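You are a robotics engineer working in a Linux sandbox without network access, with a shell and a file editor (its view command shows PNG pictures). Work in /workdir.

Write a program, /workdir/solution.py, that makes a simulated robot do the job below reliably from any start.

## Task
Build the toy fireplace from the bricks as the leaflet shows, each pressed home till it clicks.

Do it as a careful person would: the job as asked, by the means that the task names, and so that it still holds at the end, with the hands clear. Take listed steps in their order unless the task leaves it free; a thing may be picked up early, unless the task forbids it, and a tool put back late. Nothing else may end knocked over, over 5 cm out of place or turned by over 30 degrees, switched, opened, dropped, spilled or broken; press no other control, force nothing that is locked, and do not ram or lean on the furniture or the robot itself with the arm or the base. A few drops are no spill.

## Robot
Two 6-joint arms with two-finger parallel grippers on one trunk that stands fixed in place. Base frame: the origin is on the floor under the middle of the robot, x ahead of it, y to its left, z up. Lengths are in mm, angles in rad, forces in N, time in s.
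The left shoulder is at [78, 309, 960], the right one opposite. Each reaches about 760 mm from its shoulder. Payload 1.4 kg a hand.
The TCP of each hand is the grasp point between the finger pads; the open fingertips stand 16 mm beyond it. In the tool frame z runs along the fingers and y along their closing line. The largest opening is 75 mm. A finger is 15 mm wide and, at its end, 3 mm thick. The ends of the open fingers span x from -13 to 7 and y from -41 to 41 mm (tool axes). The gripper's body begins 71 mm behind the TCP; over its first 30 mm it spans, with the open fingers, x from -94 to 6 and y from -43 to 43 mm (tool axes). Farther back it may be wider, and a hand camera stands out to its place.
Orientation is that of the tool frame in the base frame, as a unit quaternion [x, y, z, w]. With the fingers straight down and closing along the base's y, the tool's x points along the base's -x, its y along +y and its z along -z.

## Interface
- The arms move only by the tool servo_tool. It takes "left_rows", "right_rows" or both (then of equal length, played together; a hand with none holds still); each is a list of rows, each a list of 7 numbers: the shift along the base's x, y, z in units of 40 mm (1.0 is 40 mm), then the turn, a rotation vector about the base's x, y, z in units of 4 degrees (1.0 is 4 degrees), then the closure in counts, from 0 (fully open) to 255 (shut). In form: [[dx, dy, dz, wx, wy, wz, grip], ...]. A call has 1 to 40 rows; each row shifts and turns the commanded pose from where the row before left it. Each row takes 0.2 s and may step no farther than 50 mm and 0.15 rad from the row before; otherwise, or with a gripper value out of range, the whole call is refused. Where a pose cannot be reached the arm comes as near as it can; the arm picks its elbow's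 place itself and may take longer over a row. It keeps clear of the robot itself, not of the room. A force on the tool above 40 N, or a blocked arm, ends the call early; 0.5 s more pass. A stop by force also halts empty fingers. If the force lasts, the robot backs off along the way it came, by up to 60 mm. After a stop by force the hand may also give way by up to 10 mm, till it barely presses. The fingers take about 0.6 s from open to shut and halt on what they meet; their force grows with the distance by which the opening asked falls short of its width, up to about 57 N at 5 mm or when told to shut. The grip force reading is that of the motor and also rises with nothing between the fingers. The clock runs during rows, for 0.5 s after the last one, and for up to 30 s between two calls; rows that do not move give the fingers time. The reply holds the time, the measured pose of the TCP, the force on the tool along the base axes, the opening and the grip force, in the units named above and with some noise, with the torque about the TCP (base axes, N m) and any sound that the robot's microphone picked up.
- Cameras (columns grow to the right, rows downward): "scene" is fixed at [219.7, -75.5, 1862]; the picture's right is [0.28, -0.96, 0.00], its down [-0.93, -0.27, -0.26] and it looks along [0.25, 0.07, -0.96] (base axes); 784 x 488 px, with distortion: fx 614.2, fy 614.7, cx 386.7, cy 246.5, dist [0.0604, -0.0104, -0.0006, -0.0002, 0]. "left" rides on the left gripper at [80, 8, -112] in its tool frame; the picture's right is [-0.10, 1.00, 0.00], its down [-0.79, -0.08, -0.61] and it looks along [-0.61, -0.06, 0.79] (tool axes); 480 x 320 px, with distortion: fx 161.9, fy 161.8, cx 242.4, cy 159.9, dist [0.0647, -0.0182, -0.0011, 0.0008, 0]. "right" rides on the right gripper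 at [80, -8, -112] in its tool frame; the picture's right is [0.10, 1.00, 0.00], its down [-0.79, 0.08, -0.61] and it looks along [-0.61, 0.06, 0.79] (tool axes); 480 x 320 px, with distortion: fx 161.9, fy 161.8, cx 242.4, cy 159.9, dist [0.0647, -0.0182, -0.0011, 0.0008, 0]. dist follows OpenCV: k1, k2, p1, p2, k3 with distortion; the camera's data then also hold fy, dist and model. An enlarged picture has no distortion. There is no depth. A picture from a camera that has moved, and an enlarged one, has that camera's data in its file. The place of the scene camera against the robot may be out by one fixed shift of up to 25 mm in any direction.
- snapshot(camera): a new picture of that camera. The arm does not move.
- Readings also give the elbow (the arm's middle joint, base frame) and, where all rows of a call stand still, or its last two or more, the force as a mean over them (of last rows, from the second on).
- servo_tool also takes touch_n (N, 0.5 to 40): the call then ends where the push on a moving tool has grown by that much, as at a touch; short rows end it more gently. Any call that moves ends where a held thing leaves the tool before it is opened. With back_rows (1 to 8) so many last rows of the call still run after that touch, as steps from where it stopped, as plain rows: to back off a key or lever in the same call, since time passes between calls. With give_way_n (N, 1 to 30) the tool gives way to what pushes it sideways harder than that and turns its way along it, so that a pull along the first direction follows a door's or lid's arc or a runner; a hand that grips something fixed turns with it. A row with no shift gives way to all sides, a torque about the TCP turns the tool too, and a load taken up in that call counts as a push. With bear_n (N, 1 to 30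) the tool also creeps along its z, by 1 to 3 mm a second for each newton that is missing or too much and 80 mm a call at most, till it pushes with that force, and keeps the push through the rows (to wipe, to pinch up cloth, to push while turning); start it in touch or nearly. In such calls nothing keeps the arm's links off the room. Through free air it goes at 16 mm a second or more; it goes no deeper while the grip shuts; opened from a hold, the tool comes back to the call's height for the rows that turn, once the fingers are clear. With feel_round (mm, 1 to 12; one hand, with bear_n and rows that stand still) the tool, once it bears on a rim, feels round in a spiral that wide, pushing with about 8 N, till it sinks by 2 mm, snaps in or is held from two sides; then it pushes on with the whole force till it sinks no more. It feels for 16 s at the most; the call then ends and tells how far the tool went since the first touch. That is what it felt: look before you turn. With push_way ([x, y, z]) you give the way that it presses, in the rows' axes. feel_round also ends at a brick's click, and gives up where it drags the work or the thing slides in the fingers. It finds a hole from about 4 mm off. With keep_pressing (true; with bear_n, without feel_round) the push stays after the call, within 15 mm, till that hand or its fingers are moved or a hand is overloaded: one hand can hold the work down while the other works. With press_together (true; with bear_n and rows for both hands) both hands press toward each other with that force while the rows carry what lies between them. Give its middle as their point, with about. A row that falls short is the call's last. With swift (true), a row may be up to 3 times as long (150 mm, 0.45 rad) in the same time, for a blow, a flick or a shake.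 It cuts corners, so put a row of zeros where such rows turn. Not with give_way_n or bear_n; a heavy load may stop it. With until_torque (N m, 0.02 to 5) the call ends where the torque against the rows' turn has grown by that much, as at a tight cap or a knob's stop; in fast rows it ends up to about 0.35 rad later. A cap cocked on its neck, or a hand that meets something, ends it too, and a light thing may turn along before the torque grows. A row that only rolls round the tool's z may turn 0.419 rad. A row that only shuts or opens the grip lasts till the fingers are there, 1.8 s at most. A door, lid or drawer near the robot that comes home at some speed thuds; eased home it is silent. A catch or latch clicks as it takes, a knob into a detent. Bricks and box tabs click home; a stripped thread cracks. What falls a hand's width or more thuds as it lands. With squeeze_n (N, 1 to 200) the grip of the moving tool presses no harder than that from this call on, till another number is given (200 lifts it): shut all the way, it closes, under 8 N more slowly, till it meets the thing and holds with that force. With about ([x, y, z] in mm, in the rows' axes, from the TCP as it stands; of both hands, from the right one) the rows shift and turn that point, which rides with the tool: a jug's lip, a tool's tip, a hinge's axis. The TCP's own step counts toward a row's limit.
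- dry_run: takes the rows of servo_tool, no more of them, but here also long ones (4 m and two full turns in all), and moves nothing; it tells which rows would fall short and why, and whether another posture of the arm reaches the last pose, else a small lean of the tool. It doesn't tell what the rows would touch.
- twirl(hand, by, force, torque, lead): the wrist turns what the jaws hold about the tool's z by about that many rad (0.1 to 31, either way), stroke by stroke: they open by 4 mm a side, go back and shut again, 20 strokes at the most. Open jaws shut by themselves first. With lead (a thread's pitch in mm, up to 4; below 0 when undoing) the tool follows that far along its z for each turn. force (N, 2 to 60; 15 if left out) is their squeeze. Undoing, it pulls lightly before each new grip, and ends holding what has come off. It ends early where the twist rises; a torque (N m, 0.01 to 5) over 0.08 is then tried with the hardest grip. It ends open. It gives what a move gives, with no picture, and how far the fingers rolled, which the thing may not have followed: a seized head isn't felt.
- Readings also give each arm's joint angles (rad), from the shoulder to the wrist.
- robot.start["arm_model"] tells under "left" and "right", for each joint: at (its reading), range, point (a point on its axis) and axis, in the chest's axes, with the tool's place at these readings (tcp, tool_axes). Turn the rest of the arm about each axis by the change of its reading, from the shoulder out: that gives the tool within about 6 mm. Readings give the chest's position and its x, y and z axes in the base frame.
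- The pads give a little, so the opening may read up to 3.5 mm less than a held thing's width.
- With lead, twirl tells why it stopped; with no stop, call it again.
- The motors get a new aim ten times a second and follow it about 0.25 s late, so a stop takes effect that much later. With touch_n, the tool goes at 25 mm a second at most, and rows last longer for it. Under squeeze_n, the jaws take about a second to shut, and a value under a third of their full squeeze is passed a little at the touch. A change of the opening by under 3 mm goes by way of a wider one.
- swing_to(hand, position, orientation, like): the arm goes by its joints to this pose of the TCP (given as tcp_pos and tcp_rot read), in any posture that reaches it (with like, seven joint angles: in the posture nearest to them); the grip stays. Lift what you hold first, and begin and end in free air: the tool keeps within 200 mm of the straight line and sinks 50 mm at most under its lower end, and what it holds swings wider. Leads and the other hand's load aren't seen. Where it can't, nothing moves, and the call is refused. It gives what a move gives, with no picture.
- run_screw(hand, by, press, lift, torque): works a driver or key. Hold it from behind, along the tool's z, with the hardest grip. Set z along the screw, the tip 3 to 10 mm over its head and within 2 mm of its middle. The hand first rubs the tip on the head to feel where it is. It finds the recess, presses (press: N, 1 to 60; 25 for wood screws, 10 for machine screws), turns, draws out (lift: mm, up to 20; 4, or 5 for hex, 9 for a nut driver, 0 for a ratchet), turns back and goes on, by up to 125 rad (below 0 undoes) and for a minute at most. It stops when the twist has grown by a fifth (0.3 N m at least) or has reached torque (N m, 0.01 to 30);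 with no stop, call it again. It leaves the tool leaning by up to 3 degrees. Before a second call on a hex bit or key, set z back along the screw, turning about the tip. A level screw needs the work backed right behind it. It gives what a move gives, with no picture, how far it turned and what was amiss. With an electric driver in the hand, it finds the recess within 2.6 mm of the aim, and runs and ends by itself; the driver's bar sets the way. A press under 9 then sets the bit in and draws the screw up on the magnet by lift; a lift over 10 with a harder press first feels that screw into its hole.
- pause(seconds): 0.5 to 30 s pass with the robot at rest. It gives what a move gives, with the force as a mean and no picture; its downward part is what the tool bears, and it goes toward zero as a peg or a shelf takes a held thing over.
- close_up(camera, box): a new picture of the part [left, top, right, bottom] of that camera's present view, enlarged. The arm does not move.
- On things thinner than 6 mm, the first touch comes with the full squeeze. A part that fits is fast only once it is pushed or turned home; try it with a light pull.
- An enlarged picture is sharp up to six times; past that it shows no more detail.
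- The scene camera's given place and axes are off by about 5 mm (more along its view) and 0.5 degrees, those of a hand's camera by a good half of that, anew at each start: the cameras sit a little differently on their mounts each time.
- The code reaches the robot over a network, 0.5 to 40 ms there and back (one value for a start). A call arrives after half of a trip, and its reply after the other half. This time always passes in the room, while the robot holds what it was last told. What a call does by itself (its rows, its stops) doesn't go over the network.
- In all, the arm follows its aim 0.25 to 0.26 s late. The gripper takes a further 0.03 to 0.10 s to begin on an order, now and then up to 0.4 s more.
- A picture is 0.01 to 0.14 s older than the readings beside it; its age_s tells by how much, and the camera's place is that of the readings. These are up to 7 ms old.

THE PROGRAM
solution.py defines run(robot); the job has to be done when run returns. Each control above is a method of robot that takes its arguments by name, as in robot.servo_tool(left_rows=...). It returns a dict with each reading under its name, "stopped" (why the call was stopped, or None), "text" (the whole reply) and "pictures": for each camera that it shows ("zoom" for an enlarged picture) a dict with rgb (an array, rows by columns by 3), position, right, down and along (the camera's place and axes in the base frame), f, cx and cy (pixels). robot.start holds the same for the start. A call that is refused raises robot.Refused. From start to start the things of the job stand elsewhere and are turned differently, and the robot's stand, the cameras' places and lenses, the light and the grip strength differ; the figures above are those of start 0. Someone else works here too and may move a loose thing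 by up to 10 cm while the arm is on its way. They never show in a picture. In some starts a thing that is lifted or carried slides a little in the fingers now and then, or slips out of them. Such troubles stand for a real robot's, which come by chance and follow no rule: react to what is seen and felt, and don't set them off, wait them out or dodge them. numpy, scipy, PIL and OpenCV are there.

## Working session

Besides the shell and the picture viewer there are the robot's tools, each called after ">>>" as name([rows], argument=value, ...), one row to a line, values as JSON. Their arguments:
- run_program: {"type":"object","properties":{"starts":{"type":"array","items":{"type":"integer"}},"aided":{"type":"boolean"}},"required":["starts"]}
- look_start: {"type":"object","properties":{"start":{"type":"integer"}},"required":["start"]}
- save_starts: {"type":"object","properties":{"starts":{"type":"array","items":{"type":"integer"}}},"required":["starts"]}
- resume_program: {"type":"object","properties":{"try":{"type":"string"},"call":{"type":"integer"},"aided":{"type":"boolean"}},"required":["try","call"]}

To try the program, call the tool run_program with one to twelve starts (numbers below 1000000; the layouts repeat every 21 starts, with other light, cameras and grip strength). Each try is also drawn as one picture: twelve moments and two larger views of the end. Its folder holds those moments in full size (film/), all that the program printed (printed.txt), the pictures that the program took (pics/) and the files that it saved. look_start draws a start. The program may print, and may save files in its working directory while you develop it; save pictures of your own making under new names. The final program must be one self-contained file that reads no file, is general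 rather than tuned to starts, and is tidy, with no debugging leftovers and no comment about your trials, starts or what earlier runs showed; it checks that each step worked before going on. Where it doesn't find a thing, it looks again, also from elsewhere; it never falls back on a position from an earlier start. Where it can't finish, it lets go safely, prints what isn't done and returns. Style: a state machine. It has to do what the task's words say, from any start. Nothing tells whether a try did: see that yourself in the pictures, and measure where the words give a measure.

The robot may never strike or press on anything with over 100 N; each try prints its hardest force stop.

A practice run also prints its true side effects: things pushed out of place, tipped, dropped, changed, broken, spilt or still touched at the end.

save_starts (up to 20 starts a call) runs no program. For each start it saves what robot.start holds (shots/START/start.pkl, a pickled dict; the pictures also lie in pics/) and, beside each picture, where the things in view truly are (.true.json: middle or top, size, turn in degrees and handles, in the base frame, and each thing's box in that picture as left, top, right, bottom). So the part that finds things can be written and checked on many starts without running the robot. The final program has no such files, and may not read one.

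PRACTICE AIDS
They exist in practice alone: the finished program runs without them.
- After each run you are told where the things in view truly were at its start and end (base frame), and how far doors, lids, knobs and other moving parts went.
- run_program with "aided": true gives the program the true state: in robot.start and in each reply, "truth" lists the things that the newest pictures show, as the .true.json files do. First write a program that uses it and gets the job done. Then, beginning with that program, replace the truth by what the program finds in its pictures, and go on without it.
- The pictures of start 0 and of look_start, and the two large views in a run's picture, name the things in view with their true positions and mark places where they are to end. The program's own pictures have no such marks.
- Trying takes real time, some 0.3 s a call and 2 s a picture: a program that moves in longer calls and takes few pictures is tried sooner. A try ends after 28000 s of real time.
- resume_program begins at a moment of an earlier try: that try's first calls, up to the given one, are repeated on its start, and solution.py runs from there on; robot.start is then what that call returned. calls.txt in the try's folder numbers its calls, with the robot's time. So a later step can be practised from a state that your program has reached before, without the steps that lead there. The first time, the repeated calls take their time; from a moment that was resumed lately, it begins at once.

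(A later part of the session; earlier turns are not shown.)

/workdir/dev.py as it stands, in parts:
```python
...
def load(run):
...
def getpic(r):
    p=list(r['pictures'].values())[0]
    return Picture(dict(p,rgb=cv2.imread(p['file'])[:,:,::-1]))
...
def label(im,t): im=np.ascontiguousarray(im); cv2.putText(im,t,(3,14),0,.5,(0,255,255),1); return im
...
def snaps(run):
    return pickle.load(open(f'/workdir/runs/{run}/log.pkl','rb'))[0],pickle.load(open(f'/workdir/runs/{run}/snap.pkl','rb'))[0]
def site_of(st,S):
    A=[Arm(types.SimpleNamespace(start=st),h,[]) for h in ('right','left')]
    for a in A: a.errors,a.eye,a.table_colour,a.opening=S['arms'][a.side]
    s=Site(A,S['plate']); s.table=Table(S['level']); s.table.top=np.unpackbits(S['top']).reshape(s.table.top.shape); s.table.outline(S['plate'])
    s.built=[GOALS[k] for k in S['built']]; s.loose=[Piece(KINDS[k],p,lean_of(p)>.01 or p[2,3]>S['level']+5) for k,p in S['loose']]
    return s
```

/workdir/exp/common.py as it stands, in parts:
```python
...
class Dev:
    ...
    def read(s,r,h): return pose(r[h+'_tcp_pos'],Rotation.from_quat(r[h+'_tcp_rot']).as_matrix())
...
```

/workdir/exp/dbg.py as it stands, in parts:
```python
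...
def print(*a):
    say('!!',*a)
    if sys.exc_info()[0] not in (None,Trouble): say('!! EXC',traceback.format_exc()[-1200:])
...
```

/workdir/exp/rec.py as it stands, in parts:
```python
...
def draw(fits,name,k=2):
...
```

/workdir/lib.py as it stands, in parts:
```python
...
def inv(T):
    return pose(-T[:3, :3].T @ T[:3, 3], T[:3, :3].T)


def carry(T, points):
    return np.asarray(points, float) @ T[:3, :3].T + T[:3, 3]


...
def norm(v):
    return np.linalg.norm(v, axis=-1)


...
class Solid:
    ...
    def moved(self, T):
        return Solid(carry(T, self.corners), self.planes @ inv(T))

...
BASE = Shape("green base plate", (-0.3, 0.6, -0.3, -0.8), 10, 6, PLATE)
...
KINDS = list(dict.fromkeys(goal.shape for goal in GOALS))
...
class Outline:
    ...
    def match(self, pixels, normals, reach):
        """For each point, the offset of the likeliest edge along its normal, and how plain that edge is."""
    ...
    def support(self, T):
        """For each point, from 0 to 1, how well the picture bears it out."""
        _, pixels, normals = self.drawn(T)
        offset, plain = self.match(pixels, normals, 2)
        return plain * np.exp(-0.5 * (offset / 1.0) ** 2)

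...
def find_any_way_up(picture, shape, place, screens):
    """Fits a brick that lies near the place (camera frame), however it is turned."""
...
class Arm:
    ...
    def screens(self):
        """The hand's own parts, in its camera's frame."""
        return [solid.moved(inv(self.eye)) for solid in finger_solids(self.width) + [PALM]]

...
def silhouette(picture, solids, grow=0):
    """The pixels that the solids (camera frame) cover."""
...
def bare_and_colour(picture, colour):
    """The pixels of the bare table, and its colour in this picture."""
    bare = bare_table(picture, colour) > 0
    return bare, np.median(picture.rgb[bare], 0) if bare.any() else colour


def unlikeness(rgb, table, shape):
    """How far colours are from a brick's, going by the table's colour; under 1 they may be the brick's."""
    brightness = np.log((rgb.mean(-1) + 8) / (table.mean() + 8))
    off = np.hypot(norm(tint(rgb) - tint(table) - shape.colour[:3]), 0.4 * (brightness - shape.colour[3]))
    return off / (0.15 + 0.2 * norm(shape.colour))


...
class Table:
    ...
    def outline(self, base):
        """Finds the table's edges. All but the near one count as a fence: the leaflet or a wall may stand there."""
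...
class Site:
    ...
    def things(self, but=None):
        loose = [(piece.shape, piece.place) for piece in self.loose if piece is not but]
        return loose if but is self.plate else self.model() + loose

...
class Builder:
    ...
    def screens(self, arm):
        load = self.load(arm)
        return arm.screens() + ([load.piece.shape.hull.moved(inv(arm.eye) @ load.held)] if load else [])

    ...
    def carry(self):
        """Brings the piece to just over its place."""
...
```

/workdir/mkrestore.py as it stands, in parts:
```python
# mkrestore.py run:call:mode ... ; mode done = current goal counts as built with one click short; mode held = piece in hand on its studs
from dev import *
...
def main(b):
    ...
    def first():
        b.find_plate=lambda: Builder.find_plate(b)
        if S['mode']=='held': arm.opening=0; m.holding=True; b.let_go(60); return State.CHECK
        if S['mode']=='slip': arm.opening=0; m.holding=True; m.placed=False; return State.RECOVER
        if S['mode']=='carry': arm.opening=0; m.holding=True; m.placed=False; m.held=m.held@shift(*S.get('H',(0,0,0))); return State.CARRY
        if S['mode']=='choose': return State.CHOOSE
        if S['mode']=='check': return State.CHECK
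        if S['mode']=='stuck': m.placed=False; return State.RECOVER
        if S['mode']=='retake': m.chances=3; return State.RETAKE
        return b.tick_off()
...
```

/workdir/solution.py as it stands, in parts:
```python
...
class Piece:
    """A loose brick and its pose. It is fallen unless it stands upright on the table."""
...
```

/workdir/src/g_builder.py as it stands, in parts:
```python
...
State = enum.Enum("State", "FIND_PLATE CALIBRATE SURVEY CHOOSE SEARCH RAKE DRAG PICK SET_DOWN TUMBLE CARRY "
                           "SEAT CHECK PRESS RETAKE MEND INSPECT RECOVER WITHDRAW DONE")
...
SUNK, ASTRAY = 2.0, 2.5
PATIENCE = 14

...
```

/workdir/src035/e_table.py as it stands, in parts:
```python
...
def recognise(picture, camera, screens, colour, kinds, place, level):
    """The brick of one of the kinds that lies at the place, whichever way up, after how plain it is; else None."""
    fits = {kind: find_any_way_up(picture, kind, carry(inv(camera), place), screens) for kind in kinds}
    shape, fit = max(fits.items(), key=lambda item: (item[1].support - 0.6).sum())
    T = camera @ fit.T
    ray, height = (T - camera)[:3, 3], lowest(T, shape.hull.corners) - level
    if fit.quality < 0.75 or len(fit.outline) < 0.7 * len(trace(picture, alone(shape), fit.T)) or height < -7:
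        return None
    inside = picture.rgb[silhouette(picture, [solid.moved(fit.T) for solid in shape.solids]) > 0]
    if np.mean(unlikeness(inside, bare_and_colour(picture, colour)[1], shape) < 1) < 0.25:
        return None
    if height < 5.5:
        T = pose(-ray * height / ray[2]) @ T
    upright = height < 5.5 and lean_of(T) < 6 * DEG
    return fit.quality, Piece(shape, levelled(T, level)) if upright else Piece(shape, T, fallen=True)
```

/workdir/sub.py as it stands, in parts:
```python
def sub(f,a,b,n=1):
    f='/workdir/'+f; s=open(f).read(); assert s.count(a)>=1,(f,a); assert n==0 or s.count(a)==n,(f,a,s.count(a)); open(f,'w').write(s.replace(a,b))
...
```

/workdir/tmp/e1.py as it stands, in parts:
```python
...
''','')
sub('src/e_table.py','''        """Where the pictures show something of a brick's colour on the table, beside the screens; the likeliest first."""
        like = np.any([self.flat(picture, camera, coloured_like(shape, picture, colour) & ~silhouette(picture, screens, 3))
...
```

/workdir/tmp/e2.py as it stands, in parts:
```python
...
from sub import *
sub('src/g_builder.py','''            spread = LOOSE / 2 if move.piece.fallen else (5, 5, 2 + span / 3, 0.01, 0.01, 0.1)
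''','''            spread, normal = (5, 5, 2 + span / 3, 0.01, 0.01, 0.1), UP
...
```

```bash
cd /workdir && cat tmp/r71.py; echo -----; cat tmp/s71.py; echo ----; grep -H " any " runs/0{25,26,27,28,29,30,31,32,33,34,36}_*/log.txt 2>/dev/null | grep lean | cut -c6-170 | head -70; sed -n '/^def find_any_way_up/,/^$/p' src/c_vision.py; sed -n '/^class Fit/,/^def fit_model/p' src/c_vision.py
```

```text
import sys; sys.path.insert(0,'/workdir')
from replay import *
run=sys.argv[1]; F=Fake(run); E=[]
os_=Builder.sight
def sight(b,span):
    m=b.move; st=m.start.copy()
    try: return os_(b,span)
    finally:
        if m.piece.shape is not BASE: E.append(dict(t='sight',n=F.n,span=span,start=st,kind=KINDS.index(m.piece.shape),fallen=m.piece.fallen,cam=m.arm.camera,screens=[(s.corners,s.planes) for s in m.arm.screens()]))
Builder.sight=sight
osf=Builder.seek_fallen
def sf(b,arm,pictures,kind):
    s=b.site
    E.append(dict(t='seek',n=F.n,pictures=pictures,side=arm.side,read=arm.read,width=arm.width,plate=s.plate.place,loose=[(KINDS.index(p.shape),p.place) for p in s.loose],doubts=list(s.doubts)))
    return osf(b,arm,pictures,kind)
Builder.seek_fallen=sf
try: Builder(F).run()
except End: pass
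print(F.n,len(F.L)); pickle.dump(E,open(f'tmp/r_{run}.pkl','wb'))
-----
import sys; sys.path.insert(0,'/workdir')
from dev import *
run='036_start71'; st,L=load(run); _,SN=snaps(run); ims=[]
for n in (801,811):
    s=site_of(st,dict(SN)[n]); a=s.arms[0]; piece=[p for p in s.loose if p.fallen][0]
    p=getpic(L[n+1][2]); a.read=p.read@inv(a.mount); a.width=L[n][2]['right_width']
    T=inv(a.camera)@piece.place
    f0=Fit(T,trace(p,alone(HOOD),T,a.screens()))
    span=9
    f1=fit_parts(p,alone(HOOD),T,a.screens(),span,LOOSE/2,(7,6,5,4),np.arange(-2,3)*min(span/HOOD.radius/4,.15),axes_across(piece.place[2]),count=2)
    f2=fit_parts(p,alone(HOOD),T,a.screens(),span,LOOSE/2,(7,6,5,4),np.arange(-2,3)*min(span/HOOD.radius/4,.15),axes_across(inv(T)[:3,3]),count=2)
    for f in (f0,f1,f2): print(n,'%.2f'%f.quality,tw(inv(T)@f.T)); ims.append(draw([f],None,1.3))
sheet(ims,3)
----
025_start4/log.txt:     112 any ['red 2x2 brick'] [409 -234 753] [0.88] h -2.9 red 2x2 brick [403.1 -231.9 758.8] lean 91 True
025_start4/log.txt:     113 any ['white 1x2 brick'] [370 -41 758] [0.78] h -0.4 white 1x2 brick [364.5 -26.8 760.1] lean 111 True
025_start4/log.txt:     114 any ['brown 2x4 plate'] [479 -1 753] [0.90] h -2.4 brown 2x4 plate [483.8 -1.5 754.3] lean 14 True
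025_start4/log.txt:     126 any ['red 2x2 brick'] [570 279 753] [0.92] h -1.2 red 2x2 brick [578.1 281.4 755.6] lean 180 True
025_start4/log.txt:     127 any ['white 1x2 brick'] [505 178 753] [0.85] h -0.6 white 1x2 brick [503.0 182.4 750.7] lean 90 True
025_start4/log.txt:     133 any ['red 2x2 brick'] [651 359 755] [0.90] h -1.4 red 2x2 brick [637.2 358.3 758.7] lean 90 True
025_start4/log.txt:     138 any ['black 1x4 brick'] [580 -266 753] [0.72] h 2.0 black 1x4 brick [593.4 -277.4 756.6] lean 139 True
025_start4/log.txt:     146 any ['grey sloped brick'] [261 -101 753] [0.88] h -1.6 grey sloped brick [250.6 -112.8 750.4] lean 140 True
025_start4/log.txt:     151 any ['yellow round brick'] [215 -185 753] [0.91] h -0.0 yellow round brick [217.4 -185.4 750.5] lean 91 True
025_start4/log.txt:     160 any ['orange sloped brick'] [274 -361 755] [0.93] h -2.1 orange sloped brick [267.2 -359.1 750.3] lean 140 True
025_start4/log.txt:     169 any ['yellow round brick'] [257 82 755] [0.92] h 1.3 yellow round brick [256.8 80.9 750.5] lean 90 True
025_start4/log.txt:     218 any ['white 1x2 brick'] [361 -20 764] [0.72] h 4.2 white 1x2 brick [370.4 -21.1 755.8] lean 122 True
025_start4/log.txt:     254 any ['red 2x2 brick'] [488 323 754] [0.88] h -0.5 red 2x2 brick [481.3 327.7 758.9] lean 90 True
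025_start4/log.txt:     274 any ['white 1x2 brick'] [467 420 754] [0.79] h 1.1 white 1x2 brick [467.2 419.1 750.9] lean 90 True
025_start4/log.txt:     292 any ['red 2x2 brick'] [425 510 755] [0.86] h 0.4 red 2x2 brick [421.5 502.5 758.8] lean 90 True
025_start4/log.txt:     326 any ['grey sloped brick'] [472 -567 753] [0.85] h -0.6 grey sloped brick [463.1 -551.7 750.2] lean 139 True
025_start4/log.txt:     380 any ['yellow round brick'] [461 -376 755] [0.87] h -2.4 yellow round brick [461.6 -375.8 750.5] lean 90 True
025_start4/log.txt:     473 any ['grey sloped brick'] [335 84 753] [0.76] h 6.7 grey sloped brick [330.7 80.8 770.2] lean 44 True
025_start4/log.txt:     506 any ['grey sloped brick'] [334 77 755] [0.73] h 3.1 grey sloped brick [334.2 61.5 762.1] lean 64 True
025_start4/log.txt:     522 any ['grey sloped brick'] [598 33 755] [0.71] h -6.0 grey sloped brick [600.9 34.5 755.0] lean 134 True
029_start27/log.txt:     8 any ['white 1x2 brick'] [638 -233 751] [0.83] h -1.3 white 1x2 brick [624.9 -248.2 756.8] lean 91 True
029_start27/log.txt:     23 any ['white 1x2 brick'] [584 -240 749] [0.88] h 3.1 white 1x2 brick [579.1 -239.2 747.4] lean 89 True
030_start37/log.txt:     786 any ['yellow round brick'] [575 -202 751] [0.85] h -2.7 yellow round brick [572.7 -201.7 748.9] lean 89 True
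030_start40/log.txt:     117 any ['black 1x4 brick'] [636 156 750] [0.86] h -0.8 black 1x4 brick [638.7 153.9 747.2] lean 90 True
034_start41/log.txt:     90 any ['white arch'] [311 -394 753] [0.88] h 0.7 white arch [311.1 -370.7 752.8] lean 0 False
034_start44/log.txt:     710 any ['yellow round brick'] [371 -139 751] [0.89] h -2.6 yellow round brick [369.6 -143.0 748.6] lean 91 True
034_start53/log.txt:     408 any ['white arch'] [437 -435 751] [0.87] h -0.9 white arch [423.0 -453.1 750.9] lean 0 False
036_start71/log.txt:     117 any ['grey sloped brick'] [565 17 753] [0.76] h -6.1 grey sloped brick [560.1 10.7 764.8] lean 46 True
036_start71/log.txt:     676 any ['grey sloped brick'] [409 -160 753] [0.90] h -3.4 grey sloped brick [397.6 -153.4 749.6] lean 140 True
036_start71/log.txt:     764 any ['grey sloped brick'] [569 -4 754] [0.75] h -2.2 grey sloped brick [562.3 -1.0 765.6] lean 53 True
036_start71/log.txt:     801 any ['grey sloped brick'] [459 -429 752] [0.88] h -1.1 grey sloped brick [461.1 -420.1 749.4] lean 140 True
036_start71/log.txt:     811 any ['grey sloped brick'] [464 -428 754] [0.90] h 0.2 grey sloped brick [460.8 -419.9 749.3] lean 139 True
def find_any_way_up(picture, shape, place, screens):
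    """Fits a brick that lies near the place (camera frame), however it is turned."""
    right = unit(np.cross(place, (0, 1, 0)))
    frame = pose(place, np.c_[right, np.cross(right, unit(place)), -unit(place)])
    size, finds = norm(shape.corners - shape.middle).max(), []
    pixel = 0.12 * size ** 0.6
    coarse, fine = (picture.shrunk(min(1, place[2] / picture.f / mm)) for mm in (pixel, 0.42))
    turns = np.linspace(0, 2 * np.pi, int(1.2 * size / pixel), endpoint=False)
    for view in views_of(shape):
        outline = trace(coarse, alone(shape), frame @ view)
        edges = np.c_[carry(view, outline.points), outline.tangents @ view[:3, :3].T][::len(outline) // 110 + 1]
        ranked = Outline(coarse, edges).rank(frame, 6 + size / 3, 1.5 * pixel, turns, count=2) if len(edges) else []
        finds += [(score * len(outline) ** 0.4, T @ view) for score, T in ranked]
    starts = [T for _, T in sorted(finds, key=lambda find: -find[0])[:60]] or [frame]
    fits = [fit_parts(fine, alone(shape), T, screens, 0, LOOSE, (6, 5, 4, 4)) for T in starts]
    for _ in range(2):
        middle = best_of(fits).T @ shift(z=shape.height / 2)
        flips = [middle @ turn(*axis * k * 90 * DEG) @ shift(z=-shape.height / 2)
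                 for axis in np.eye(3) for k in range(4)]
        fits += [fit_parts(fine, alone(shape), T, screens, 3, LOOSE, (6, 5, 4, 4)) for T in flips]
    return best_of(fits)
class Fit:
    def __init__(self, T, outline):
        self.T, self.outline = T, outline
        self.support = outline.support(T) if len(outline) > 20 else np.zeros(len(outline))
        self.quality = self.support.mean() if len(outline) > 20 else 0.0


def fit_parts(picture, parts, T, screens, span, spread, reaches=(5, 4), turns=(0,), axes=(0, 1, 5), count=1):
    """Searches round the pose T, then refines the best finds; gives the one the picture bears out best."""
    outline = trace(picture, parts, T, screens)
    if len(outline) <= 20:
        return Fit(T, outline)
    if parts[0][0].form == "round":
        turns, spread = (0,), np.r_[spread[:5], 1e-4]
    step = max(1.5 * carry(T, outline.points)[:, 2].mean() / picture.f, span / 25)
    fits = []
    for start in outline.search(T, span, step, turns, axes, count) if span else [T]:
        guess = start
        for stage in (tuple(reaches) + (3,), (3, 2, 2, 1.5)):
            outline = trace(picture, parts, guess, screens)
            if len(outline) > 20:
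                guess = outline.refine(guess, stage, spread, start)
        fits.append(Fit(guess, outline))
    return best_of(fits)


def axes_across(direction):
    """The two shifts across a body's axis, the one nearest to the direction, and the turn about it (as in a twist)."""
    axis = np.abs(direction[:3]).argmax()
    return tuple(np.delete(np.arange(3), axis)) + (3 + axis,)


def best_of(fits):
    return max(fits, key=lambda fit: fit.quality)


def fit_model(picture, parts, T, screens, span, turns, count):
```

```bash
cd /workdir && cat > tmp/rc.py <<'E'
import sys; sys.path.insert(0,'/workdir')
from dev import *
import re
from multiprocessing import Pool
J=[]
for f in sorted(glob.glob('/workdir/runs/0[23]*/log.txt')):
    run=f.split('/')[-2]
    if int(run[:3])<25: continue
    for line in open(f):
        m=re.match(r"\s+(\d+) any \['(.*?)'.*?\] \[(.*?)\] \[(.*?)\] h (\S+)(.*)",line)
        if m and max(map(float,m[4].split()))>=0.69: J.append((run,int(m[1]),m[2],np.array(m[3].split(),float),m[4],m[5],m[6]))
def job(j):
    run,n,name,place,q,h,rest=j
    st,L=load(run); _,SN=snaps(run)
    S=([s for k,s in SN if k<=n] or [SN[0][1]])[-1]
    try: s=site_of(st,S)
    except Exception as e: return None
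    side=L[n-1][1]['camera']; a=[a for a in s.arms if a.side==side][0]
    p=getpic(L[n-1][2]); a.read=p.read@inv(a.mount); a.width=46
    kind=[k for k in KINDS if k.name==name][0]
    sc=a.screens()+[sh.hull.moved(inv(a.camera)@pl) for sh,pl in s.things() if norm(pl[:2,3]-place[:2])>28 or sh is BASE]
    fit=find_any_way_up(p,kind,carry(inv(a.camera),place),sc)
    if len(fit.outline)<20: return None
    inside=p.rgb[silhouette(p,[solid.moved(fit.T) for solid in kind.solids])>0]
    col=np.mean(unlikeness(inside,bare_and_colour(p,a.table_colour)[1],kind)<1)
    t='%s %d %s q%.2f body %.2f col %.2f'%(run,n,name[:9],fit.quality,fit.support[~fit.outline.on_stud].mean(),col)
    im=cv2.resize(draw([fit],None,1),(300,200))
    return t,h,rest,label(im,'%s %d %.2f %.2f'%(run[9:],n,fit.quality,fit.support[~fit.outline.on_stud].mean()))
print(len(J))
with Pool(4) as P: R=[r for r in P.map(job,J) if r]
for r in R: print(r[0],'h',r[1],'found' if r[2] else '')
pickle.dump(R,open('/workdir/tmp/rc.pkl','wb'))
E
nproc; time ./py tmp/rc.py
```

```text
2
56
025_start4 109 black 1x4 q0.77 body 0.79 col 0.15 h -10.8 
025_start4 110 black 1x4 q0.74 body 0.61 col 0.32 h -8.6 
025_start4 112 red 2x2 b q0.89 body 0.88 col 0.76 h -2.9 found
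025_start4 113 white 1x2 q0.81 body 0.79 col 0.97 h -0.4 found
025_start4 114 brown 2x4 q0.90 body 0.91 col 0.70 h -2.4 found
025_start4 115 grey slop q0.80 body 0.80 col 0.80 h -16.6 
025_start4 126 red 2x2 b q0.93 body 0.93 col 0.58 h -1.2 found
025_start4 127 white 1x2 q0.85 body 0.85 col 0.77 h -0.6 found
025_start4 133 red 2x2 b q0.90 body 0.89 col 0.76 h -1.4 found
025_start4 138 black 1x4 q0.72 body 0.63 col 0.15 h 2.0 found
025_start4 139 grey slop q0.75 body 0.72 col 0.90 h -2.3 
025_start4 140 grey slop q0.71 body 0.74 col 0.97 h -10.4 
025_start4 146 grey slop q0.91 body 0.93 col 0.40 h -1.6 found
025_start4 151 yellow ro q0.91 body 0.91 col 0.47 h -0.0 found
025_start4 160 orange sl q0.93 body 0.93 col 0.59 h -2.1 found
025_start4 169 yellow ro q0.92 body 0.91 col 0.84 h 1.3 found
025_start4 218 white 1x2 q0.68 body 0.65 col 0.37 h 4.2 found
025_start4 254 red 2x2 b q0.88 body 0.88 col 0.78 h -0.5 found
025_start4 274 white 1x2 q0.79 body 0.79 col 0.93 h 1.1 found
025_start4 292 red 2x2 b q0.86 body 0.86 col 0.86 h 0.4 found
025_start4 326 grey slop q0.85 body 0.85 col 0.42 h -0.6 found
025_start4 380 yellow ro q0.87 body 0.86 col 0.69 h -2.4 found
025_start4 473 grey slop q0.77 body 0.79 col 0.00 h 6.7 found
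025_start4 506 grey slop q0.72 body 0.76 col 0.00 h 3.1 found
025_start4 522 grey slop q0.75 body 0.76 col 0.66 h -6.0 found
029_start27 8 white 1x2 q0.83 body 0.89 col 0.77 h -1.3 found
029_start27 23 white 1x2 q0.89 body 0.88 col 0.89 h 3.1 found
030_start37 786 yellow ro q0.85 body 0.85 col 0.52 h -2.7 found
030_start40 117 black 1x4 q0.86 body 0.94 col 0.92 h -0.8 found
034_start41 90 white arc q0.91 body 0.88 col 0.60 h 0.7 found
034_start41 91 brown 2x4 q0.65 body 0.27 col 1.00 h -25.1 
034_start44 710 yellow ro q0.89 body 0.93 col 0.49 h -2.6 found
034_start53 408 white arc q0.87 body 0.81 col 0.69 h -0.9 found
036_start71 92 grey slop q0.70 body 0.74 col 0.99 h -17.7 
036_start71 100 grey slop q0.91 body 0.98 col 0.74 h -15.8 
036_start71 101 grey slop q0.73 body 0.70 col 0.90 h -0.4 
036_start71 116 grey slop q0.71 body 0.74 col 0.76 h -10.2 
036_start71 117 grey slop q0.74 body 0.74 col 0.79 h -6.1 found
036_start71 128 grey slop q0.75 body 0.76 col 0.98 h -2.6 
036_start71 132 grey slop q0.60 body 0.59 col 0.97 h -18.1 
036_start71 133 grey slop q0.66 body 0.72 col 0.63 h -15.5 
036_start71 663 grey slop q0.63 body 0.68 col 0.95 h -9.2 
036_start71 670 grey slop q0.71 body 0.73 col 0.85 h 1.3 
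036_start71 676 grey slop q0.90 body 0.90 col 0.38 h -3.4 found
036_start71 726 grey slop q0.52 body 0.51 col 0.86 h -7.4 
036_start71 743 grey slop q0.71 body 0.74 col 0.79 h -21.6 
036_start71 759 grey slop q0.59 body 0.70 col 0.55 h -1.4 
036_start71 760 grey slop q0.69 body 0.70 col 0.00 h 3.0 
036_start71 764 grey slop q0.71 body 0.72 col 0.79 h -2.2 found
036_start71 765 grey slop q0.87 body 0.87 col 0.99 h -16.8 
036_start71 766 grey slop q0.76 body 0.77 col 0.98 h -12.5 
036_start71 767 grey slop q0.14 body 0.16 col 1.00 h 4.4 
036_start71 769 grey slop q0.77 body 0.77 col 0.00 h -13.7 
036_start71 800 grey slop q0.63 body 0.64 col 0.88 h -10.2 
036_start71 801 grey slop q0.88 body 0.88 col 0.57 h -1.1 found
036_start71 811 grey slop q0.90 body 0.92 col 0.66 h 0.2 found
real	8m10.338s
user	15m46.893s
sys	0m0.966s
```

```bash
cd /workdir && ./py - <<'E'
from sub import sub
sub('src/e_table.py','if fit.quality < 0.75 or len','if fit.quality < 0.78 or len')
E
awk '/^6[4-9][0-9] |^ +6[4-9][0-9] /{p=1} p' runs/036_start71/log.txt | grep -v " id " | grep -v "any.*h [-0-9.]*$" | cut -c1-170 | head -90
```

```text
641 SEAT -> CHECK
    642 gauge [0.84 0.88 0.88] [-0.02 0.23 -0.05] [0.7 0.1 -0.2] [419.4 -29.7 742.1] 98.1
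642 CHECK -> CHOOSE
642 CHOOSE -> PICK
===== 14 grey sloped brick right spin 180 tilt 0 [0.0 0.0 9.5] [231 -295 -85] GOAL
    645 sight [0.76] [1.1 -0.5 31.7 0.1 0.1 -0.4] z 0.5
    647 sight [0.72] [-0.2 -0.4 18.9 -0.0 -0.1 0.1] z 0.9
    649 sight [0.73] [0.2 -1.5 0.2 -0.1 -0.1 -0.0] z 0.5
651 PICK -> CARRY
    play 652 right ['stopped in row 13 (right hand): the held thing left the tool; the commanded pose is now the measured one']
652 CARRY -> None
!! CARRY: stopped in row 13 (right hand): the held thing left the tool; the commanded pose is now the measured one
654 RECOVER -> PRESS
    656 gauge [0.77 0.37 0.47] False [0.1 -0.0 -0.1] [419.4 -29.7 741.9] 98.1
656 PRESS -> None
!! PRESS: the grey sloped brick is not seen at its place
658 RECOVER -> CHOOSE
658 CHOOSE -> SEARCH
670 SEARCH -> SURVEY
  loose 4 missing ['grey sloped brick'] doubts ['[700 193]', '[185 231]', '[400 -165]', '[527 142]']
     676 any ['grey sloped brick'] [409 -160 753] [0.90] h -3.4 grey sloped brick [397.6 -153.4 749.6] lean 140 True
700 SURVEY -> CHOOSE
  loose 5 missing [] doubts ['[700 193]', '[185 231]', '[527 142]']
700 CHOOSE -> PICK
===== 14 grey sloped brick right spin 0 tilt 0 [0.7 0.0 11.5] [391 -156 9] [460 -413 -38]
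   fallen: w 32 tool 20>20 piece 140>140
    702 sight [0.93] [-23.0 5.3 -25.0 -0.5 -0.3 0.6] z 14.8
    704 sight [0.88] [-14.0 -0.3 -17.4 -0.8 -0.8 0.4] z 15.1
    706 sight [0.87] [0.7 -1.0 0.2 -0.6 -0.2 -0.0] z 15.9
708 PICK -> TUMBLE
    710 hand [0.79] [-0.8 0.1 -0.3 0.5 0.1 -0.0] w 30.9
713 TUMBLE -> CHOOSE
713 CHOOSE -> SEARCH
737 SEARCH -> SURVEY
  loose 4 missing ['grey sloped brick'] doubts ['[468 -420]', '[142 370]', '[4 479]', '[699 194]']
     764 any ['grey sloped brick'] [569 -4 754] [0.75] h -2.2 grey sloped brick [562.3 -1.0 765.6] lean 53 True
784 SURVEY -> CHOOSE
  loose 5 missing [] doubts ['[468 -420]', '[142 370]', '[4 479]', '[699 194]', '[529 142]']
784 CHOOSE -> PICK
===== 14 grey sloped brick right spin 0 tilt 0 [-6.5 -9.3 11.7] [554 -3 48] [455 -183 68]
   fallen: w 23 tool 37>55 piece 53>35
    787 sight [0.57] [-33.7 24.7 -0.1 0.2 -0.1 0.2] z 17.2
    787 sight  [-33.7 24.7 -0.1 0.2 -0.1 0.2] z 17.2
787 PICK -> None
!! PICK: the grey sloped brick is not where it was
789 RECOVER -> CHOOSE
789 CHOOSE -> SEARCH
     801 any ['grey sloped brick'] [459 -429 752] [0.88] h -1.1 grey sloped brick [461.1 -420.1 749.4] lean 140 True
801 SEARCH -> CHOOSE
  loose 5 missing [] doubts ['[142 370]', '[4 479]', '[699 194]', '[529 142]', '[649 -259]']
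801 CHOOSE -> PICK
===== 14 grey sloped brick right spin 0 tilt 0 [1.9 0.0 10.3] [461 -413 -38] [460 -411 -81]
   fallen: w 32 tool 30>50 piece 140>60
    804 sight [0.51] [-20.1 -0.2 -24.1 0.3 -0.4 -0.1] z 15.6
    804 sight  [-20.1 -0.2 -24.1 0.3 -0.4 -0.1] z 15.6
804 PICK -> None
!! PICK: the grey sloped brick is not where it was
806 RECOVER -> CHOOSE
806 CHOOSE -> SEARCH
     811 any ['grey sloped brick'] [464 -428 754] [0.90] h 0.2 grey sloped brick [460.8 -419.9 749.3] lean 139 True
811 SEARCH -> CHOOSE
  loose 5 missing [] doubts ['[142 370]', '[4 479]', '[699 194]', '[529 142]', '[649 -259]']
811 CHOOSE -> PICK
===== 14 grey sloped brick right spin 0 tilt 0 [-5.9 0.0 10.3] [461 -413 -40] [460 -411 -81]
   fallen: w 32 tool 29>50 piece 139>60
    814 sight [0.40] [-21.7 -1.3 -24.0 0.2 -0.3 0.2] z 15.4
    814 sight  [-21.7 -1.3 -24.0 0.2 -0.3 0.2] z 15.4
814 PICK -> None
!! PICK: the grey sloped brick is not where it was
!! Not done: grey sloped brick, grey sloped brick, grey 2x2 brick, yellow round brick, yellow round brick
817 WITHDRAW -> DONE
```

```bash
cd /workdir && sed -n 150,559p src/f_plan.py
```

```text
    """A cost for how much the things hide a brick from the camera of a hand at this pose."""
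    view = shift(*-carry(tool, (80, 0, -112)))
    tops = carry(view @ place, (shape.studs[:, None] + COMPASS * 6).reshape(-1, 3) + UP * STUD_HEIGHT)
    return 12 * np.any([kind.hull.moved(view @ T).hides(tops, -0.5) for kind, T in things], 0).mean()


@functools.lru_cache(None)
def fittings(goal, built):
    """The holds with which the hand fits in at a goal: grasps, the brick's poses, openings to let go, and costs."""
    points, (sidestep, berth), found = neighbours_of(goal, built), berth_of(goal, built), []
    for grasp, twin in itertools.product(grasps_of(goal.shape), goal.shape.twins):
        tool, options = shift(z=LEAD_IN * (goal.shape is HEARTH)) @ goal.place @ twin @ grasp.tool, []
        for spare, cost in ((9, 0), (5, 0.7)) if grasp.firm and grasp.tilt <= 30 else ():
            gap = min(clearance(tool, (grasp.width, grasp.width + spare), points, 0),
                      clearance(shift(*sidestep + 9 * UP) @ tool, (grasp.width,), points, 0))
            options += [(cost + max(0, 5 - gap) ** 2 / 5, grasp.width + spare)] * int(gap > 1.4)
        if options:
            cost, release = min(options)
            cost += 5 * (berth < 2) + grasp.cost + (grasp.tilt / 20) ** 2
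            for drop in (0, BRICK) if goal.shape is CANDLE else (0,):
                cost += blindness(goal.shape, shift(z=-drop) @ goal.place, tool, parts_of(built))
            found.append((grasp, goal.place @ twin, release, cost))
    return sorted(found, key=lambda item: item[-1])


def fits_in(move, built):
    """Whether the hand, as it now holds the piece, has room to set it on its studs and to open."""
    tool = shift(z=LEAD_IN) @ move.target @ inv(move.held)
    return (lowest(inv(move.held), hand_corners(move.grasp.width)) > -1
            and clearance(tool, (move.grasp.width, move.release), neighbours_of(move.goal, built), 0) > 0.3)


def strain(arm, tools, rise=HOVER):
    """The cost of reaching each pose from above; it grows toward the ends of the arm's reach, and where it failed."""
    room = np.minimum(arm.room(tools), arm.room(shift(z=rise) @ tools))
    usable = (room > 0.05) & (tools[..., 1, 3] * arm.outward > -150) & (intrusion(tools) == 0)
    misses = sum(((tools[..., :3, :3] * missed[:3, :3]).sum((-1, -2)) > 2.7)
                 & (norm(tools[..., :2, 3] - missed[:2, 3]) < 30) for missed in arm.missed)
    return np.where(usable, np.clip(0.2 - room, 0, 1) * 5 + 2.0 * misses ** 2, NEVER)


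def at_spots(spots, yaws):
    poses = np.tile(np.array([turn(z=yaw) for yaw in yaws]), (len(spots), 1, 1, 1))
    poses[..., :3, 3] = spots[:, None]
    return poses


class Move:
    """One arm takes a piece from its pose to a target; with a goal, that target is on the base plate."""

    def __init__(self, arm, piece, grasp, start, opening, target, release, goal=None):
        self.arm, self.piece, self.grasp, self.start, self.opening = arm, piece, grasp, start, opening
        self.target, self.release, self.goal = target, release, goal
        self.held, self.holding, self.placed, self.attitude = None, False, False, np.eye(4)
        self.carrier, self.flush, self.chances, self.cocked = arm, False, 7, np.zeros(2)


class Site:
    """What is known of the table, the base plate and the bricks, and the moves that this allows."""

    def __init__(self, arms, base):
        self.arms, self.table, self.plate = arms, Table(base[2, 3]), Piece(BASE, base)
        self.built, self.loose, self.lost, self.doubts = [], [], [], []
        self.dice = np.random.default_rng(1)

    def model(self):
        return [(shape, self.plate.place @ place) for shape, place in parts_of(self.built)]

    def when_needed(self, kind):
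        """The site as it will be when the last brick of this kind is fetched."""
        site, last = copy.copy(self), max(k for k, goal in enumerate(GOALS) if goal.shape is kind)
        site.built = list(dict.fromkeys(self.built + GOALS[:last]))
        site.loose = [piece for piece in self.loose if any(goal.shape is piece.shape for goal in GOALS[last:])]
        return site

    def things(self, but=None):
        loose = [(piece.shape, piece.place) for piece in self.loose if piece is not but]
        return loose if but is self.plate else self.model() + loose

    def in_sight(self, piece, tool):
        """Whether the camera of a hand at this pose sees all of the loose piece past the model."""
        return not blindness(piece.shape, shift(z=-piece.shape.height) @ piece.place, tool, self.model()[1:])

    def obstacles(self, but=None):
        fence = self.table.fence
        if but and but.fallen:
            fence = fence[norm(fence - but.middle) > 60]
        return np.vstack([skin_of(self.things(but)), fence])

    def first_hit(self, eye, spot):
        """Where a brick would lie, on the model or on the table, that the eye sees in front of a spot of the table."""
        line = eye + np.outer(np.linspace(0, 1, 100), spot - eye)
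        inside = np.any([shape.hull.gap(carry(inv(place), line)) < 0 for shape, place in self.model()], 0)
        height = line[inside, 2].max(initial=spot[2]) + 11
        return line[np.abs(line[:, 2] - height).argmin()]

    def topmost(self):
        """The bricks of the model that bear no other."""
        def bears(goal, other):
            studs = carry(inv(other.place) @ goal.place, goal.shape.studs)
            return other.shape.hull.gap(studs + UP).min() < 0

        return [goal for goal in self.built if not any(bears(goal, other) for other in self.built if other is not goal)]

    def loose_for(self, goal):
        return [piece for piece in self.loose if piece.shape is goal.shape and not piece.fallen]

    def spare(self, kind):
        """How many more loose bricks of this kind are known than are still needed."""
        needed = [goal.shape for goal in GOALS if goal not in self.built]
        return sum(piece.shape is kind for piece in self.loose) - needed.count(kind)

    def missing(self):
        return [kind for kind in KINDS if self.spare(kind) < 0]

    def enter(self, piece):
        skin = carry(piece.place, piece.shape.skin)
        self.loose = [other for other in self.loose if other.shape.hull.gap(carry(inv(other.place), skin)).min() > -2]
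        self.loose.append(piece)
        self.doubts = [doubt for doubt in self.doubts if norm(doubt - piece.middle) > 30]

    def doubt(self, place):
        """Notes a place for a closer look, unless a known brick accounts for it."""
        if all(norm(place - other) > 30 for other in self.doubts + [piece.middle for piece in self.loose]):
            self.doubts.append(place)

    def lose(self, piece):
        if piece in self.loose:
            self.loose.remove(piece)
        self.lost.append(piece)

    def leads(self):
        """The places where a missing brick may lie, the likeliest first."""
        last_seen = [np.r_[piece.middle[:2], self.table.level] for piece in self.lost if self.spare(piece.shape) < 0]
        return (self.doubts + last_seen)[::-1]

    def outlook(self, bases):
        """For poses of the base plate, the cost of building the rest there, and the goal to go on with at the first."""
        @functools.lru_cache(None)
        def cost(goal, built):
            best, tried = np.full(len(bases), NEVER), set()
            for grasp, place, _, own in fittings(goal, built):
                kind = grasp.tilt, round(yaw_of(place @ turn(z=grasp.spin * DEG)) / (45 * DEG))
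                todo = best > own
                if kind not in tried and todo.any():
                    tried.add(kind)
                    reach = np.min([strain(arm, bases[todo] @ (place @ grasp.tool), headroom(goal, built))
                                    for arm in self.arms], 0)
                    best[todo] = np.minimum(best[todo], own + reach)
            return best

        total, next_goal, built = 0, None, frozenset(self.built)
        for step in LEAFLET:
            orders = list(itertools.permutations([goal for goal in step if goal not in built]))
            if orders[0]:
                costs = np.array([sum(cost(goal, built.union(order[:k])) for k, goal in enumerate(order))
                                  for order in orders])
                total, next_goal = total + costs.min(0), next_goal or orders[costs[:, 0].argmin()][0]
            built = built.union(step)
        return total, next_goal

    def picks(self, pieces, onward):
        """The ways to take up one of the pieces, cheapest first, given the onward cost for each arm and grasp."""
        options = []
        for piece, ((arm, grasp), later) in itertools.product(pieces, onward.items()):
            starts = piece.place @ piece.shape.twins
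            costs = strain(arm, starts @ grasp.tool) + grasp.cost + later + piece.failures
            options += [(cost, arm, piece, grasp, start) for cost, start in zip(costs, starts) if cost < NEVER]
        points = {piece: self.obstacles(piece) for piece in pieces}
        for cost, arm, piece, grasp, start in sorted(options, key=lambda option: option[0])[:400]:
            for spare, margin in ((18, 4), (10, 2)) if self.in_sight(piece, start @ grasp.tool) else ():
                opening = min(grasp.width + spare, WIDEST)
                if clearance(start @ grasp.tool, (grasp.width, opening), points[piece], self.table.level) > margin:
                    yield cost, Move(arm, piece, grasp, start, opening, None, min(grasp.width + 12, WIDEST))
                    break

    def at_hand(self, piece):
        return any(self.picks([piece], dict.fromkeys(itertools.product(self.arms, grasps_of(piece.shape)), 0)))

    def shut_off(self, piece):
        """Whether no hand will get at the piece when its turn comes, should the model creep a little toward it."""
        site = self.when_needed(piece.shape)
        site.plate = Piece(BASE, shift(*12 * unit((piece.middle - self.plate.middle)[:2])) @ self.plate.place)
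        return not site.at_hand(piece)

    def free_spots(self, piece, keep_out=None):
        """Places on the table with room for the piece, and a cost for how cramped each is."""
        spots = self.table.places((self.table.inset > piece.shape.radius + 14)
                                  & (np.indices(self.table.top.shape) % 8 == 0).all(0))
        spots = spots[np.min([norm(spots[:, :2] - arm.chain.foot) for arm in self.arms], 0) < 570]
        points = self.obstacles(piece) if keep_out is None else np.vstack([self.obstacles(), keep_out])
        berth = cKDTree(points[:, :2]).query(spots[:, :2])[0] - piece.shape.radius
        return spots[berth > 14], np.clip(45 - berth[berth > 14], 0, None) / 30

    def reach_map(self, shape, spots):
        """For each arm and grasp, the cost of reaching the shape at each spot, twin and yaw; and those poses."""
        poses = at_spots(spots, np.arange(24) * 15 * DEG).reshape(len(spots), len(shape.twins), -1, 4, 4)
        plain = {}
        for arm, grasp in itertools.product(self.arms, grasps_of(shape)):
            if (arm, grasp.spin, grasp.tilt) not in plain:
                cost = strain(arm, poses @ grasp.tool)
                plain[arm, grasp.spin, grasp.tilt] = np.where(cost < 0.4, 2 * cost, NEVER)
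        return {(arm, grasp): plain[arm, grasp.spin, grasp.tilt]
                for arm in self.arms for grasp in grasps_of(shape)}, poses

    def set_down(self, piece, onward=None, keep_out=None):
        """The cheapest move that puts the piece down where it can be taken on; its cost comes first."""
        spots, cramped = self.free_spots(piece, keep_out)
        if piece.fallen or not len(spots):
            return NEVER, None
        reach, poses = self.reach_map(piece.shape, spots)
        ahead = self.when_needed(piece.shape)
        points = np.vstack([self.obstacles(piece), skin_of(ahead.model())])
        detour = (2.5 + cramped + norm(spots - piece.middle) / 500 + norm(spots - self.plate.middle) / 500)[:, None]

        def posed(hold, spot, yaw):
            place = poses[spot, reach[hold][spot, :, yaw].argmin(), yaw]
            there, tool = Piece(piece.shape, place), place @ hold[1].tool
            if (clearance(tool, (hold[1].width, hold[1].width + 18), points, self.table.level) > 7
                    and ahead.in_sight(there, tool) and not self.shut_off(there)):
                return place
            return None

        for _ in range(2):
            takers = [hold for hold, cost in (onward or {}).items() if cost < NEVER]
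            later = np.array([reach[hold].min(1) + hold[1].cost + onward[hold] for hold in takers] or [0 * detour])
            totals = {hold: cost.min(1) + later.min(0) + detour for hold, cost in reach.items()}
            onward = {hold: total.min() for hold, total in totals.items()}
            for cost, move in itertools.islice(self.picks([piece], onward), 8):
                total = totals[move.arm, move.grasp]
                for spot, yaw in zip(*np.unravel_index(np.argsort(total, axis=None)[:80], total.shape)):
                    if total[spot, yaw] >= NEVER:
                        break
                    move.target = posed((move.arm, move.grasp), spot, yaw)
                    if move.target is not None and (
                            not takers or posed(takers[later[:, spot, yaw].argmin()], spot, yaw) is not None):
                        return cost, move
        return NEVER, None

    def resting_place(self, move):
        """Where the hand can easily put the piece down, the way it holds it; None if there is no such place."""
        (spots, cramped), points = self.free_spots(move.piece), self.obstacles(move.piece)
        places = at_spots(spots, np.arange(12) * 30 * DEG) @ move.attitude
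        tools = places @ inv(move.held)
        cramped += np.abs(norm(spots[:, :2] - move.arm.chain.foot) - 420) / 200
        cramped += 40 / self.table.inset[self.table.cells(spots)]
        costs = strain(move.arm, tools) + cramped[:, None] + self.dice.uniform(0, 1, 12)
        for index in zip(*np.unravel_index(np.argsort(costs, axis=None)[:200], costs.shape)):
            if costs[index] < NEVER and clearance(tools[index], (move.grasp.width, move.release), points, -NEVER) > 5:
                return places[index]
        return None

    def righting(self, piece):
        """The move that leaves a fallen brick nearest to upright, or at a handier place; None if no hand gets it."""
        starts = sorted(piece.place @ piece.shape.twins, key=lambda twin: abs(twin[2, 1]))
        points, level, options = self.obstacles(piece), self.table.level, []
        for start, grasp in itertools.product(starts[:len(starts) // 4 or 1], holds_of(piece.shape)):
            tool = start @ grasp.tool
            if tool[2, 2] > -0.6 or abs(tool[2, 1]) > 0.65:
                continue
            opening = first_of(width for width in np.minimum(grasp.width + np.array([18, 10]), WIDEST)
                               if lowest(tool, hand_corners(width)) > level + 1
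                               and clearance(tool, (grasp.width, width), points, level) > 1.5)
            for arm in self.arms if opening else ():
                cost = strain(arm, np.array([tool, backed_off(tool, HOVER)]), 0).sum()
                cost += grasp.cost + 3 * abs(tool[2, 1]) + (opening < grasp.width + 11)
                cost += blindness(piece.shape, start, tool, self.things(piece))
                for later, attitude in releases_of(piece.shape, grasp) if cost < NEVER else ():
                    move = Move(arm, piece, grasp, start, opening, None, min(grasp.width + 12, WIDEST))
                    move.held, move.attitude = inv(grasp.tool), attitude
                    options.append((cost + later, move))
        for _, move in sorted(options, key=lambda option: option[0]):
            move.target = self.resting_place(move)
            if move.target is not None:
                return move
        return None

    def fetch(self, goal):
        """The next move on the cheapest way of a loose brick to the goal; None if there is none."""
        pieces, ends, onward = self.loose_for(goal), {}, {}
        for (grasp, place, release, cost), arm in itertools.product(fittings(goal, frozenset(self.built)), self.arms):
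            cost = cost + strain(arm, self.plate.place @ place @ grasp.tool, headroom(goal, self.built))
            if cost < onward.get((arm, grasp), NEVER):
                onward[arm, grasp], ends[arm, grasp] = cost, (place, release, goal)
        best = next(self.picks(pieces, onward), (NEVER, None))
        if best[1]:
            best[1].target, best[1].release, best[1].goal = ends[best[1].arm, best[1].grasp]
        if onward and best[0] > min(onward.values()) + 3.5:
            best = min([best] + [self.set_down(piece, onward) for piece in pieces], key=lambda item: item[0])
        return best[1]

    def in_the_way(self, piece, target):
        """The outline that a piece sweeps on its slide to the target, and the other pieces within it."""
        way = [between(piece.place, target, t) for t in np.linspace(0, 1, 9)]
        swept = Solid(np.vstack([carry(place, piece.shape.corners) + rise * UP
                                 for place in way[1:] for rise in (-99, 99)]))
        blockers = [other for other in self.loose + [self.plate]
                    if other is not piece and swept.gap(carry(other.place, other.shape.skin)).min() < 7]
        return skin_of([(piece.shape, place) for place in way]), blockers

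    def better_place(self, away_from=None):
        """The move that slides the base plate to where the rest is cheapest to build; its cost comes first."""
        base, grid = self.plate.place, np.arange(-200, 201, 20)
        spots = base[:3, 3] + np.array([(x, y, 0) for x in grid for y in grid])
        if away_from:
            spots = spots[norm(spots - away_from.middle) > norm(base[:3, 3] - away_from.middle) + 35]
        spots = spots[np.min([norm(spots[:, :2] - arm.chain.foot) for arm in self.arms], 0) < 540]
        yaws = np.arange(-45, 46, 15) * DEG
        targets = at_spots(spots, yaw_of(base) + yaws).reshape(-1, 4, 4)
        costs = (4 + norm(spots - base[:3, 3])[:, None] / 40 + np.abs(yaws) * 3).ravel()
        corners = np.array([carry(target, BASE.corners) for target in targets])
        keep = self.table.inset[self.table.cells(corners)].min(1) > 18
        targets, costs = targets[keep], costs[keep]
        if not len(targets):
            return NEVER, None
        costs = costs + np.min([self.outlook(targets @ twin)[0] for twin in BASE.twins[:1 if self.built else 2]], 0)
        chosen = [k for k in np.argsort(costs)[:150] if costs[k] < NEVER]
        ranked = sorted((costs[k] + 2.5 * len(self.in_the_way(self.plate, targets[k])[1]), k) for k in chosen)
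        points = np.vstack([self.obstacles(self.plate), skin_of(self.model()[1:])])
        grips = [grasp for grasp in STUD_GRIPS if clearance(base @ grasp.tool, (30,), points, self.table.level) > 4]
        tools, own = np.array([grasp.tool for grasp in grips]), np.array([grasp.cost for grasp in grips])
        for cost, k in ranked if grips else ():
            reach = np.array([strain(arm, base @ tools) + strain(arm, targets[k] @ tools) + own for arm in self.arms])
            if reach.min() < NEVER:
                arm, grip = np.unravel_index(reach.argmin(), reach.shape)
                return cost, Move(self.arms[arm], self.plate, grips[grip], base, 28.2, targets[k], 29.0)
        return NEVER, None

    def raking(self, piece):
        """The next move toward drawing a piece nearer under the closed fingertips; None if there is none."""
        options, points, rest = [], self.obstacles(piece), copy.copy(self)
        rest.loose = [other for other in self.loose if other is not piece]
        top = carry(piece.place, piece.shape.hull.corners)
        top = np.r_[top[top[:, 2] > top[:, 2].max() - 2, :2].mean(0), top[:, 2].max()]
        for arm, veer, share in itertools.product(self.arms, range(-60, 61, 20), (1, 0.5)):
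            out = top[:2] - arm.chain.foot
            facing = shift(*top) @ turn(z=np.arctan2(out[1], out[0]))
            pull = shift(*(facing @ turn(z=veer * DEG))[:3, 0] * -share * np.clip(norm(out) - 590, 50, 130))
            end, cost = pull @ piece.place, None
            for tilt, roll in itertools.product(range(20, 61, 5), (90, -90)):
                tool = facing @ shift(x=4) @ turn(y=-tilt * DEG) @ turn(z=roll * DEG) @ FINGERS_DOWN @ shift(z=-TIP)
                way = np.array([between(tool, pull @ tool, t) for t in (0, 0.5, 1)])
                own = strain(arm, way[::2], 20).sum() + tilt / 15
                if own < NEVER and min(clearance(shift(z=4) @ T, (0,), points, self.table.level) for T in way) > 3:
                    if cost is None:
                        blockers = self.in_the_way(piece, end)[1]
                        cost = NEVER * (self.plate in blockers) + 3 * len(blockers) + abs(veer) / 40 + 3 * (1 - share)
                        cost += 2 * (not rest.at_hand(Piece(piece.shape, end)))
                    grasp = freehand(inv(piece.place) @ tool, 0)
                    own += cost + 5 * (not self.in_sight(piece, tool))
                    options.append((own, Move(arm, piece, grasp, piece.place, 0, end, 0)))
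        best = [move for cost, move in sorted(options, key=lambda option: option[0])[:3] if cost < NEVER]
        return first_of(map(self.cleared, best))

    def pressing(self, move, tried):
        """The arm and the pose of its fingertips to push the piece home with: on its high side if it is cocked."""
        points, options = skin_of(parts_of(self.built)), []
        high = unit(move.cocked) * min(150 * norm(move.cocked), 12)
        for arm, (grasp, point) in itertools.product(self.arms, presses_of(move.goal.shape)):
            tool = self.plate.place @ move.target @ grasp.tool
            cost = strain(arm, tool, headroom(move.goal, self.built)) + grasp.cost + 2 * (arm is not move.arm)
            cost += norm(point[:2] - high) / 3 + 1.5 * tried.count(grasp)
            if cost < NEVER and clearance(move.target @ grasp.tool, (grasp.width,), points, 0) > 2:
                cost += blindness(move.goal.shape, move.target, move.target @ grasp.tool, parts_of(self.built))
                options.append((cost + 0.3 * norm(to_twist(inv(arm.tool) @ tool)[3:]), arm, grasp))
        if not options:
            raise Trouble(f"no fingertip gets onto the {move.goal.shape.name}")
        return min(options, key=lambda option: option[0])[1:]

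    def cleared(self, slide):
        """The slide if its way is free, else a move that takes a brick out of its way."""
        swept, blockers = self.in_the_way(slide.piece, slide.target)
        return self.set_down(blockers[0], keep_out=swept)[1] if blockers else slide

    def bring_in(self, piece):
        """A move that helps to get at a piece that no hand can take up: it is raked, or the base plate makes room."""
        move = self.raking(piece)
        if move is None and norm(piece.middle - self.plate.middle) < 200:
            slide = self.better_place(away_from=piece)[1]
            return slide and self.cleared(slide)
        return move

    def make_room(self):
        """A move that takes a brick off the part of the table where one arm hands over to the other."""
        spots = self.table.places(self.table.inset > 40)
        middle = spots[np.max([norm(spots[:, :2] - arm.chain.foot) for arm in self.arms], 0).argmin()]
        zone = spots[norm(spots - middle) < 90]
        crowd = sorted(self.loose, key=lambda piece: norm(piece.middle - middle))
        return first_of(self.set_down(piece, keep_out=zone)[1] for piece in crowd if norm(piece.middle - middle) < 100)

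    def next_move(self):
        """What to do next toward the leaflet's next brick; None if nothing helps."""
        fallen = [piece for piece in self.loose if piece.fallen]
        move = first_of(map(self.righting, fallen)) or first_of(map(self.bring_in, fallen))
        if move:
            return move
        if not self.built:
            ways = self.plate.place @ BASE.twins
            self.plate.place = ways[np.argmin(self.outlook(ways)[0] - ways[:, 0, 1])]
        (cost,), goal = self.outlook(self.plate.place[None])
        if cost > (NEVER if self.built else 10):
            better, slide = self.better_place()
            move = self.cleared(slide) if better < cost else None
            if move:
                return move
        hemmed_in = (piece for piece in self.loose if not piece.fallen and self.shut_off(piece))
        return (first_of(self.set_down(piece)[1] or self.bring_in(piece) for piece in hemmed_in)
                or self.fetch(goal)
                or first_of(self.bring_in(piece) for piece in self.loose_for(goal) if not self.at_hand(piece))
                or self.make_room())
```

```bash
cd /workdir && ./py - <<'E'
from sub import sub
sub('src/g_builder.py','PATIENCE = 14','PATIENCE = 20')
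sub('mkrestore.py',"""        if S['mode']=='choose': return State.CHOOSE
""","""        if S['mode']=='choose': return State.CHOOSE
        if S['mode']=='lost': s.lost=[Piece([k for k in KINDS if k.name==name][0],arm.tool)]; return State.CHOOSE
""")
E
./py mkrestore.py 036_start71:713:lost && ./build.sh rec dbg cfg starts restore && wc solution.py
```

```text
  2620  16242 141528 solution.py
```

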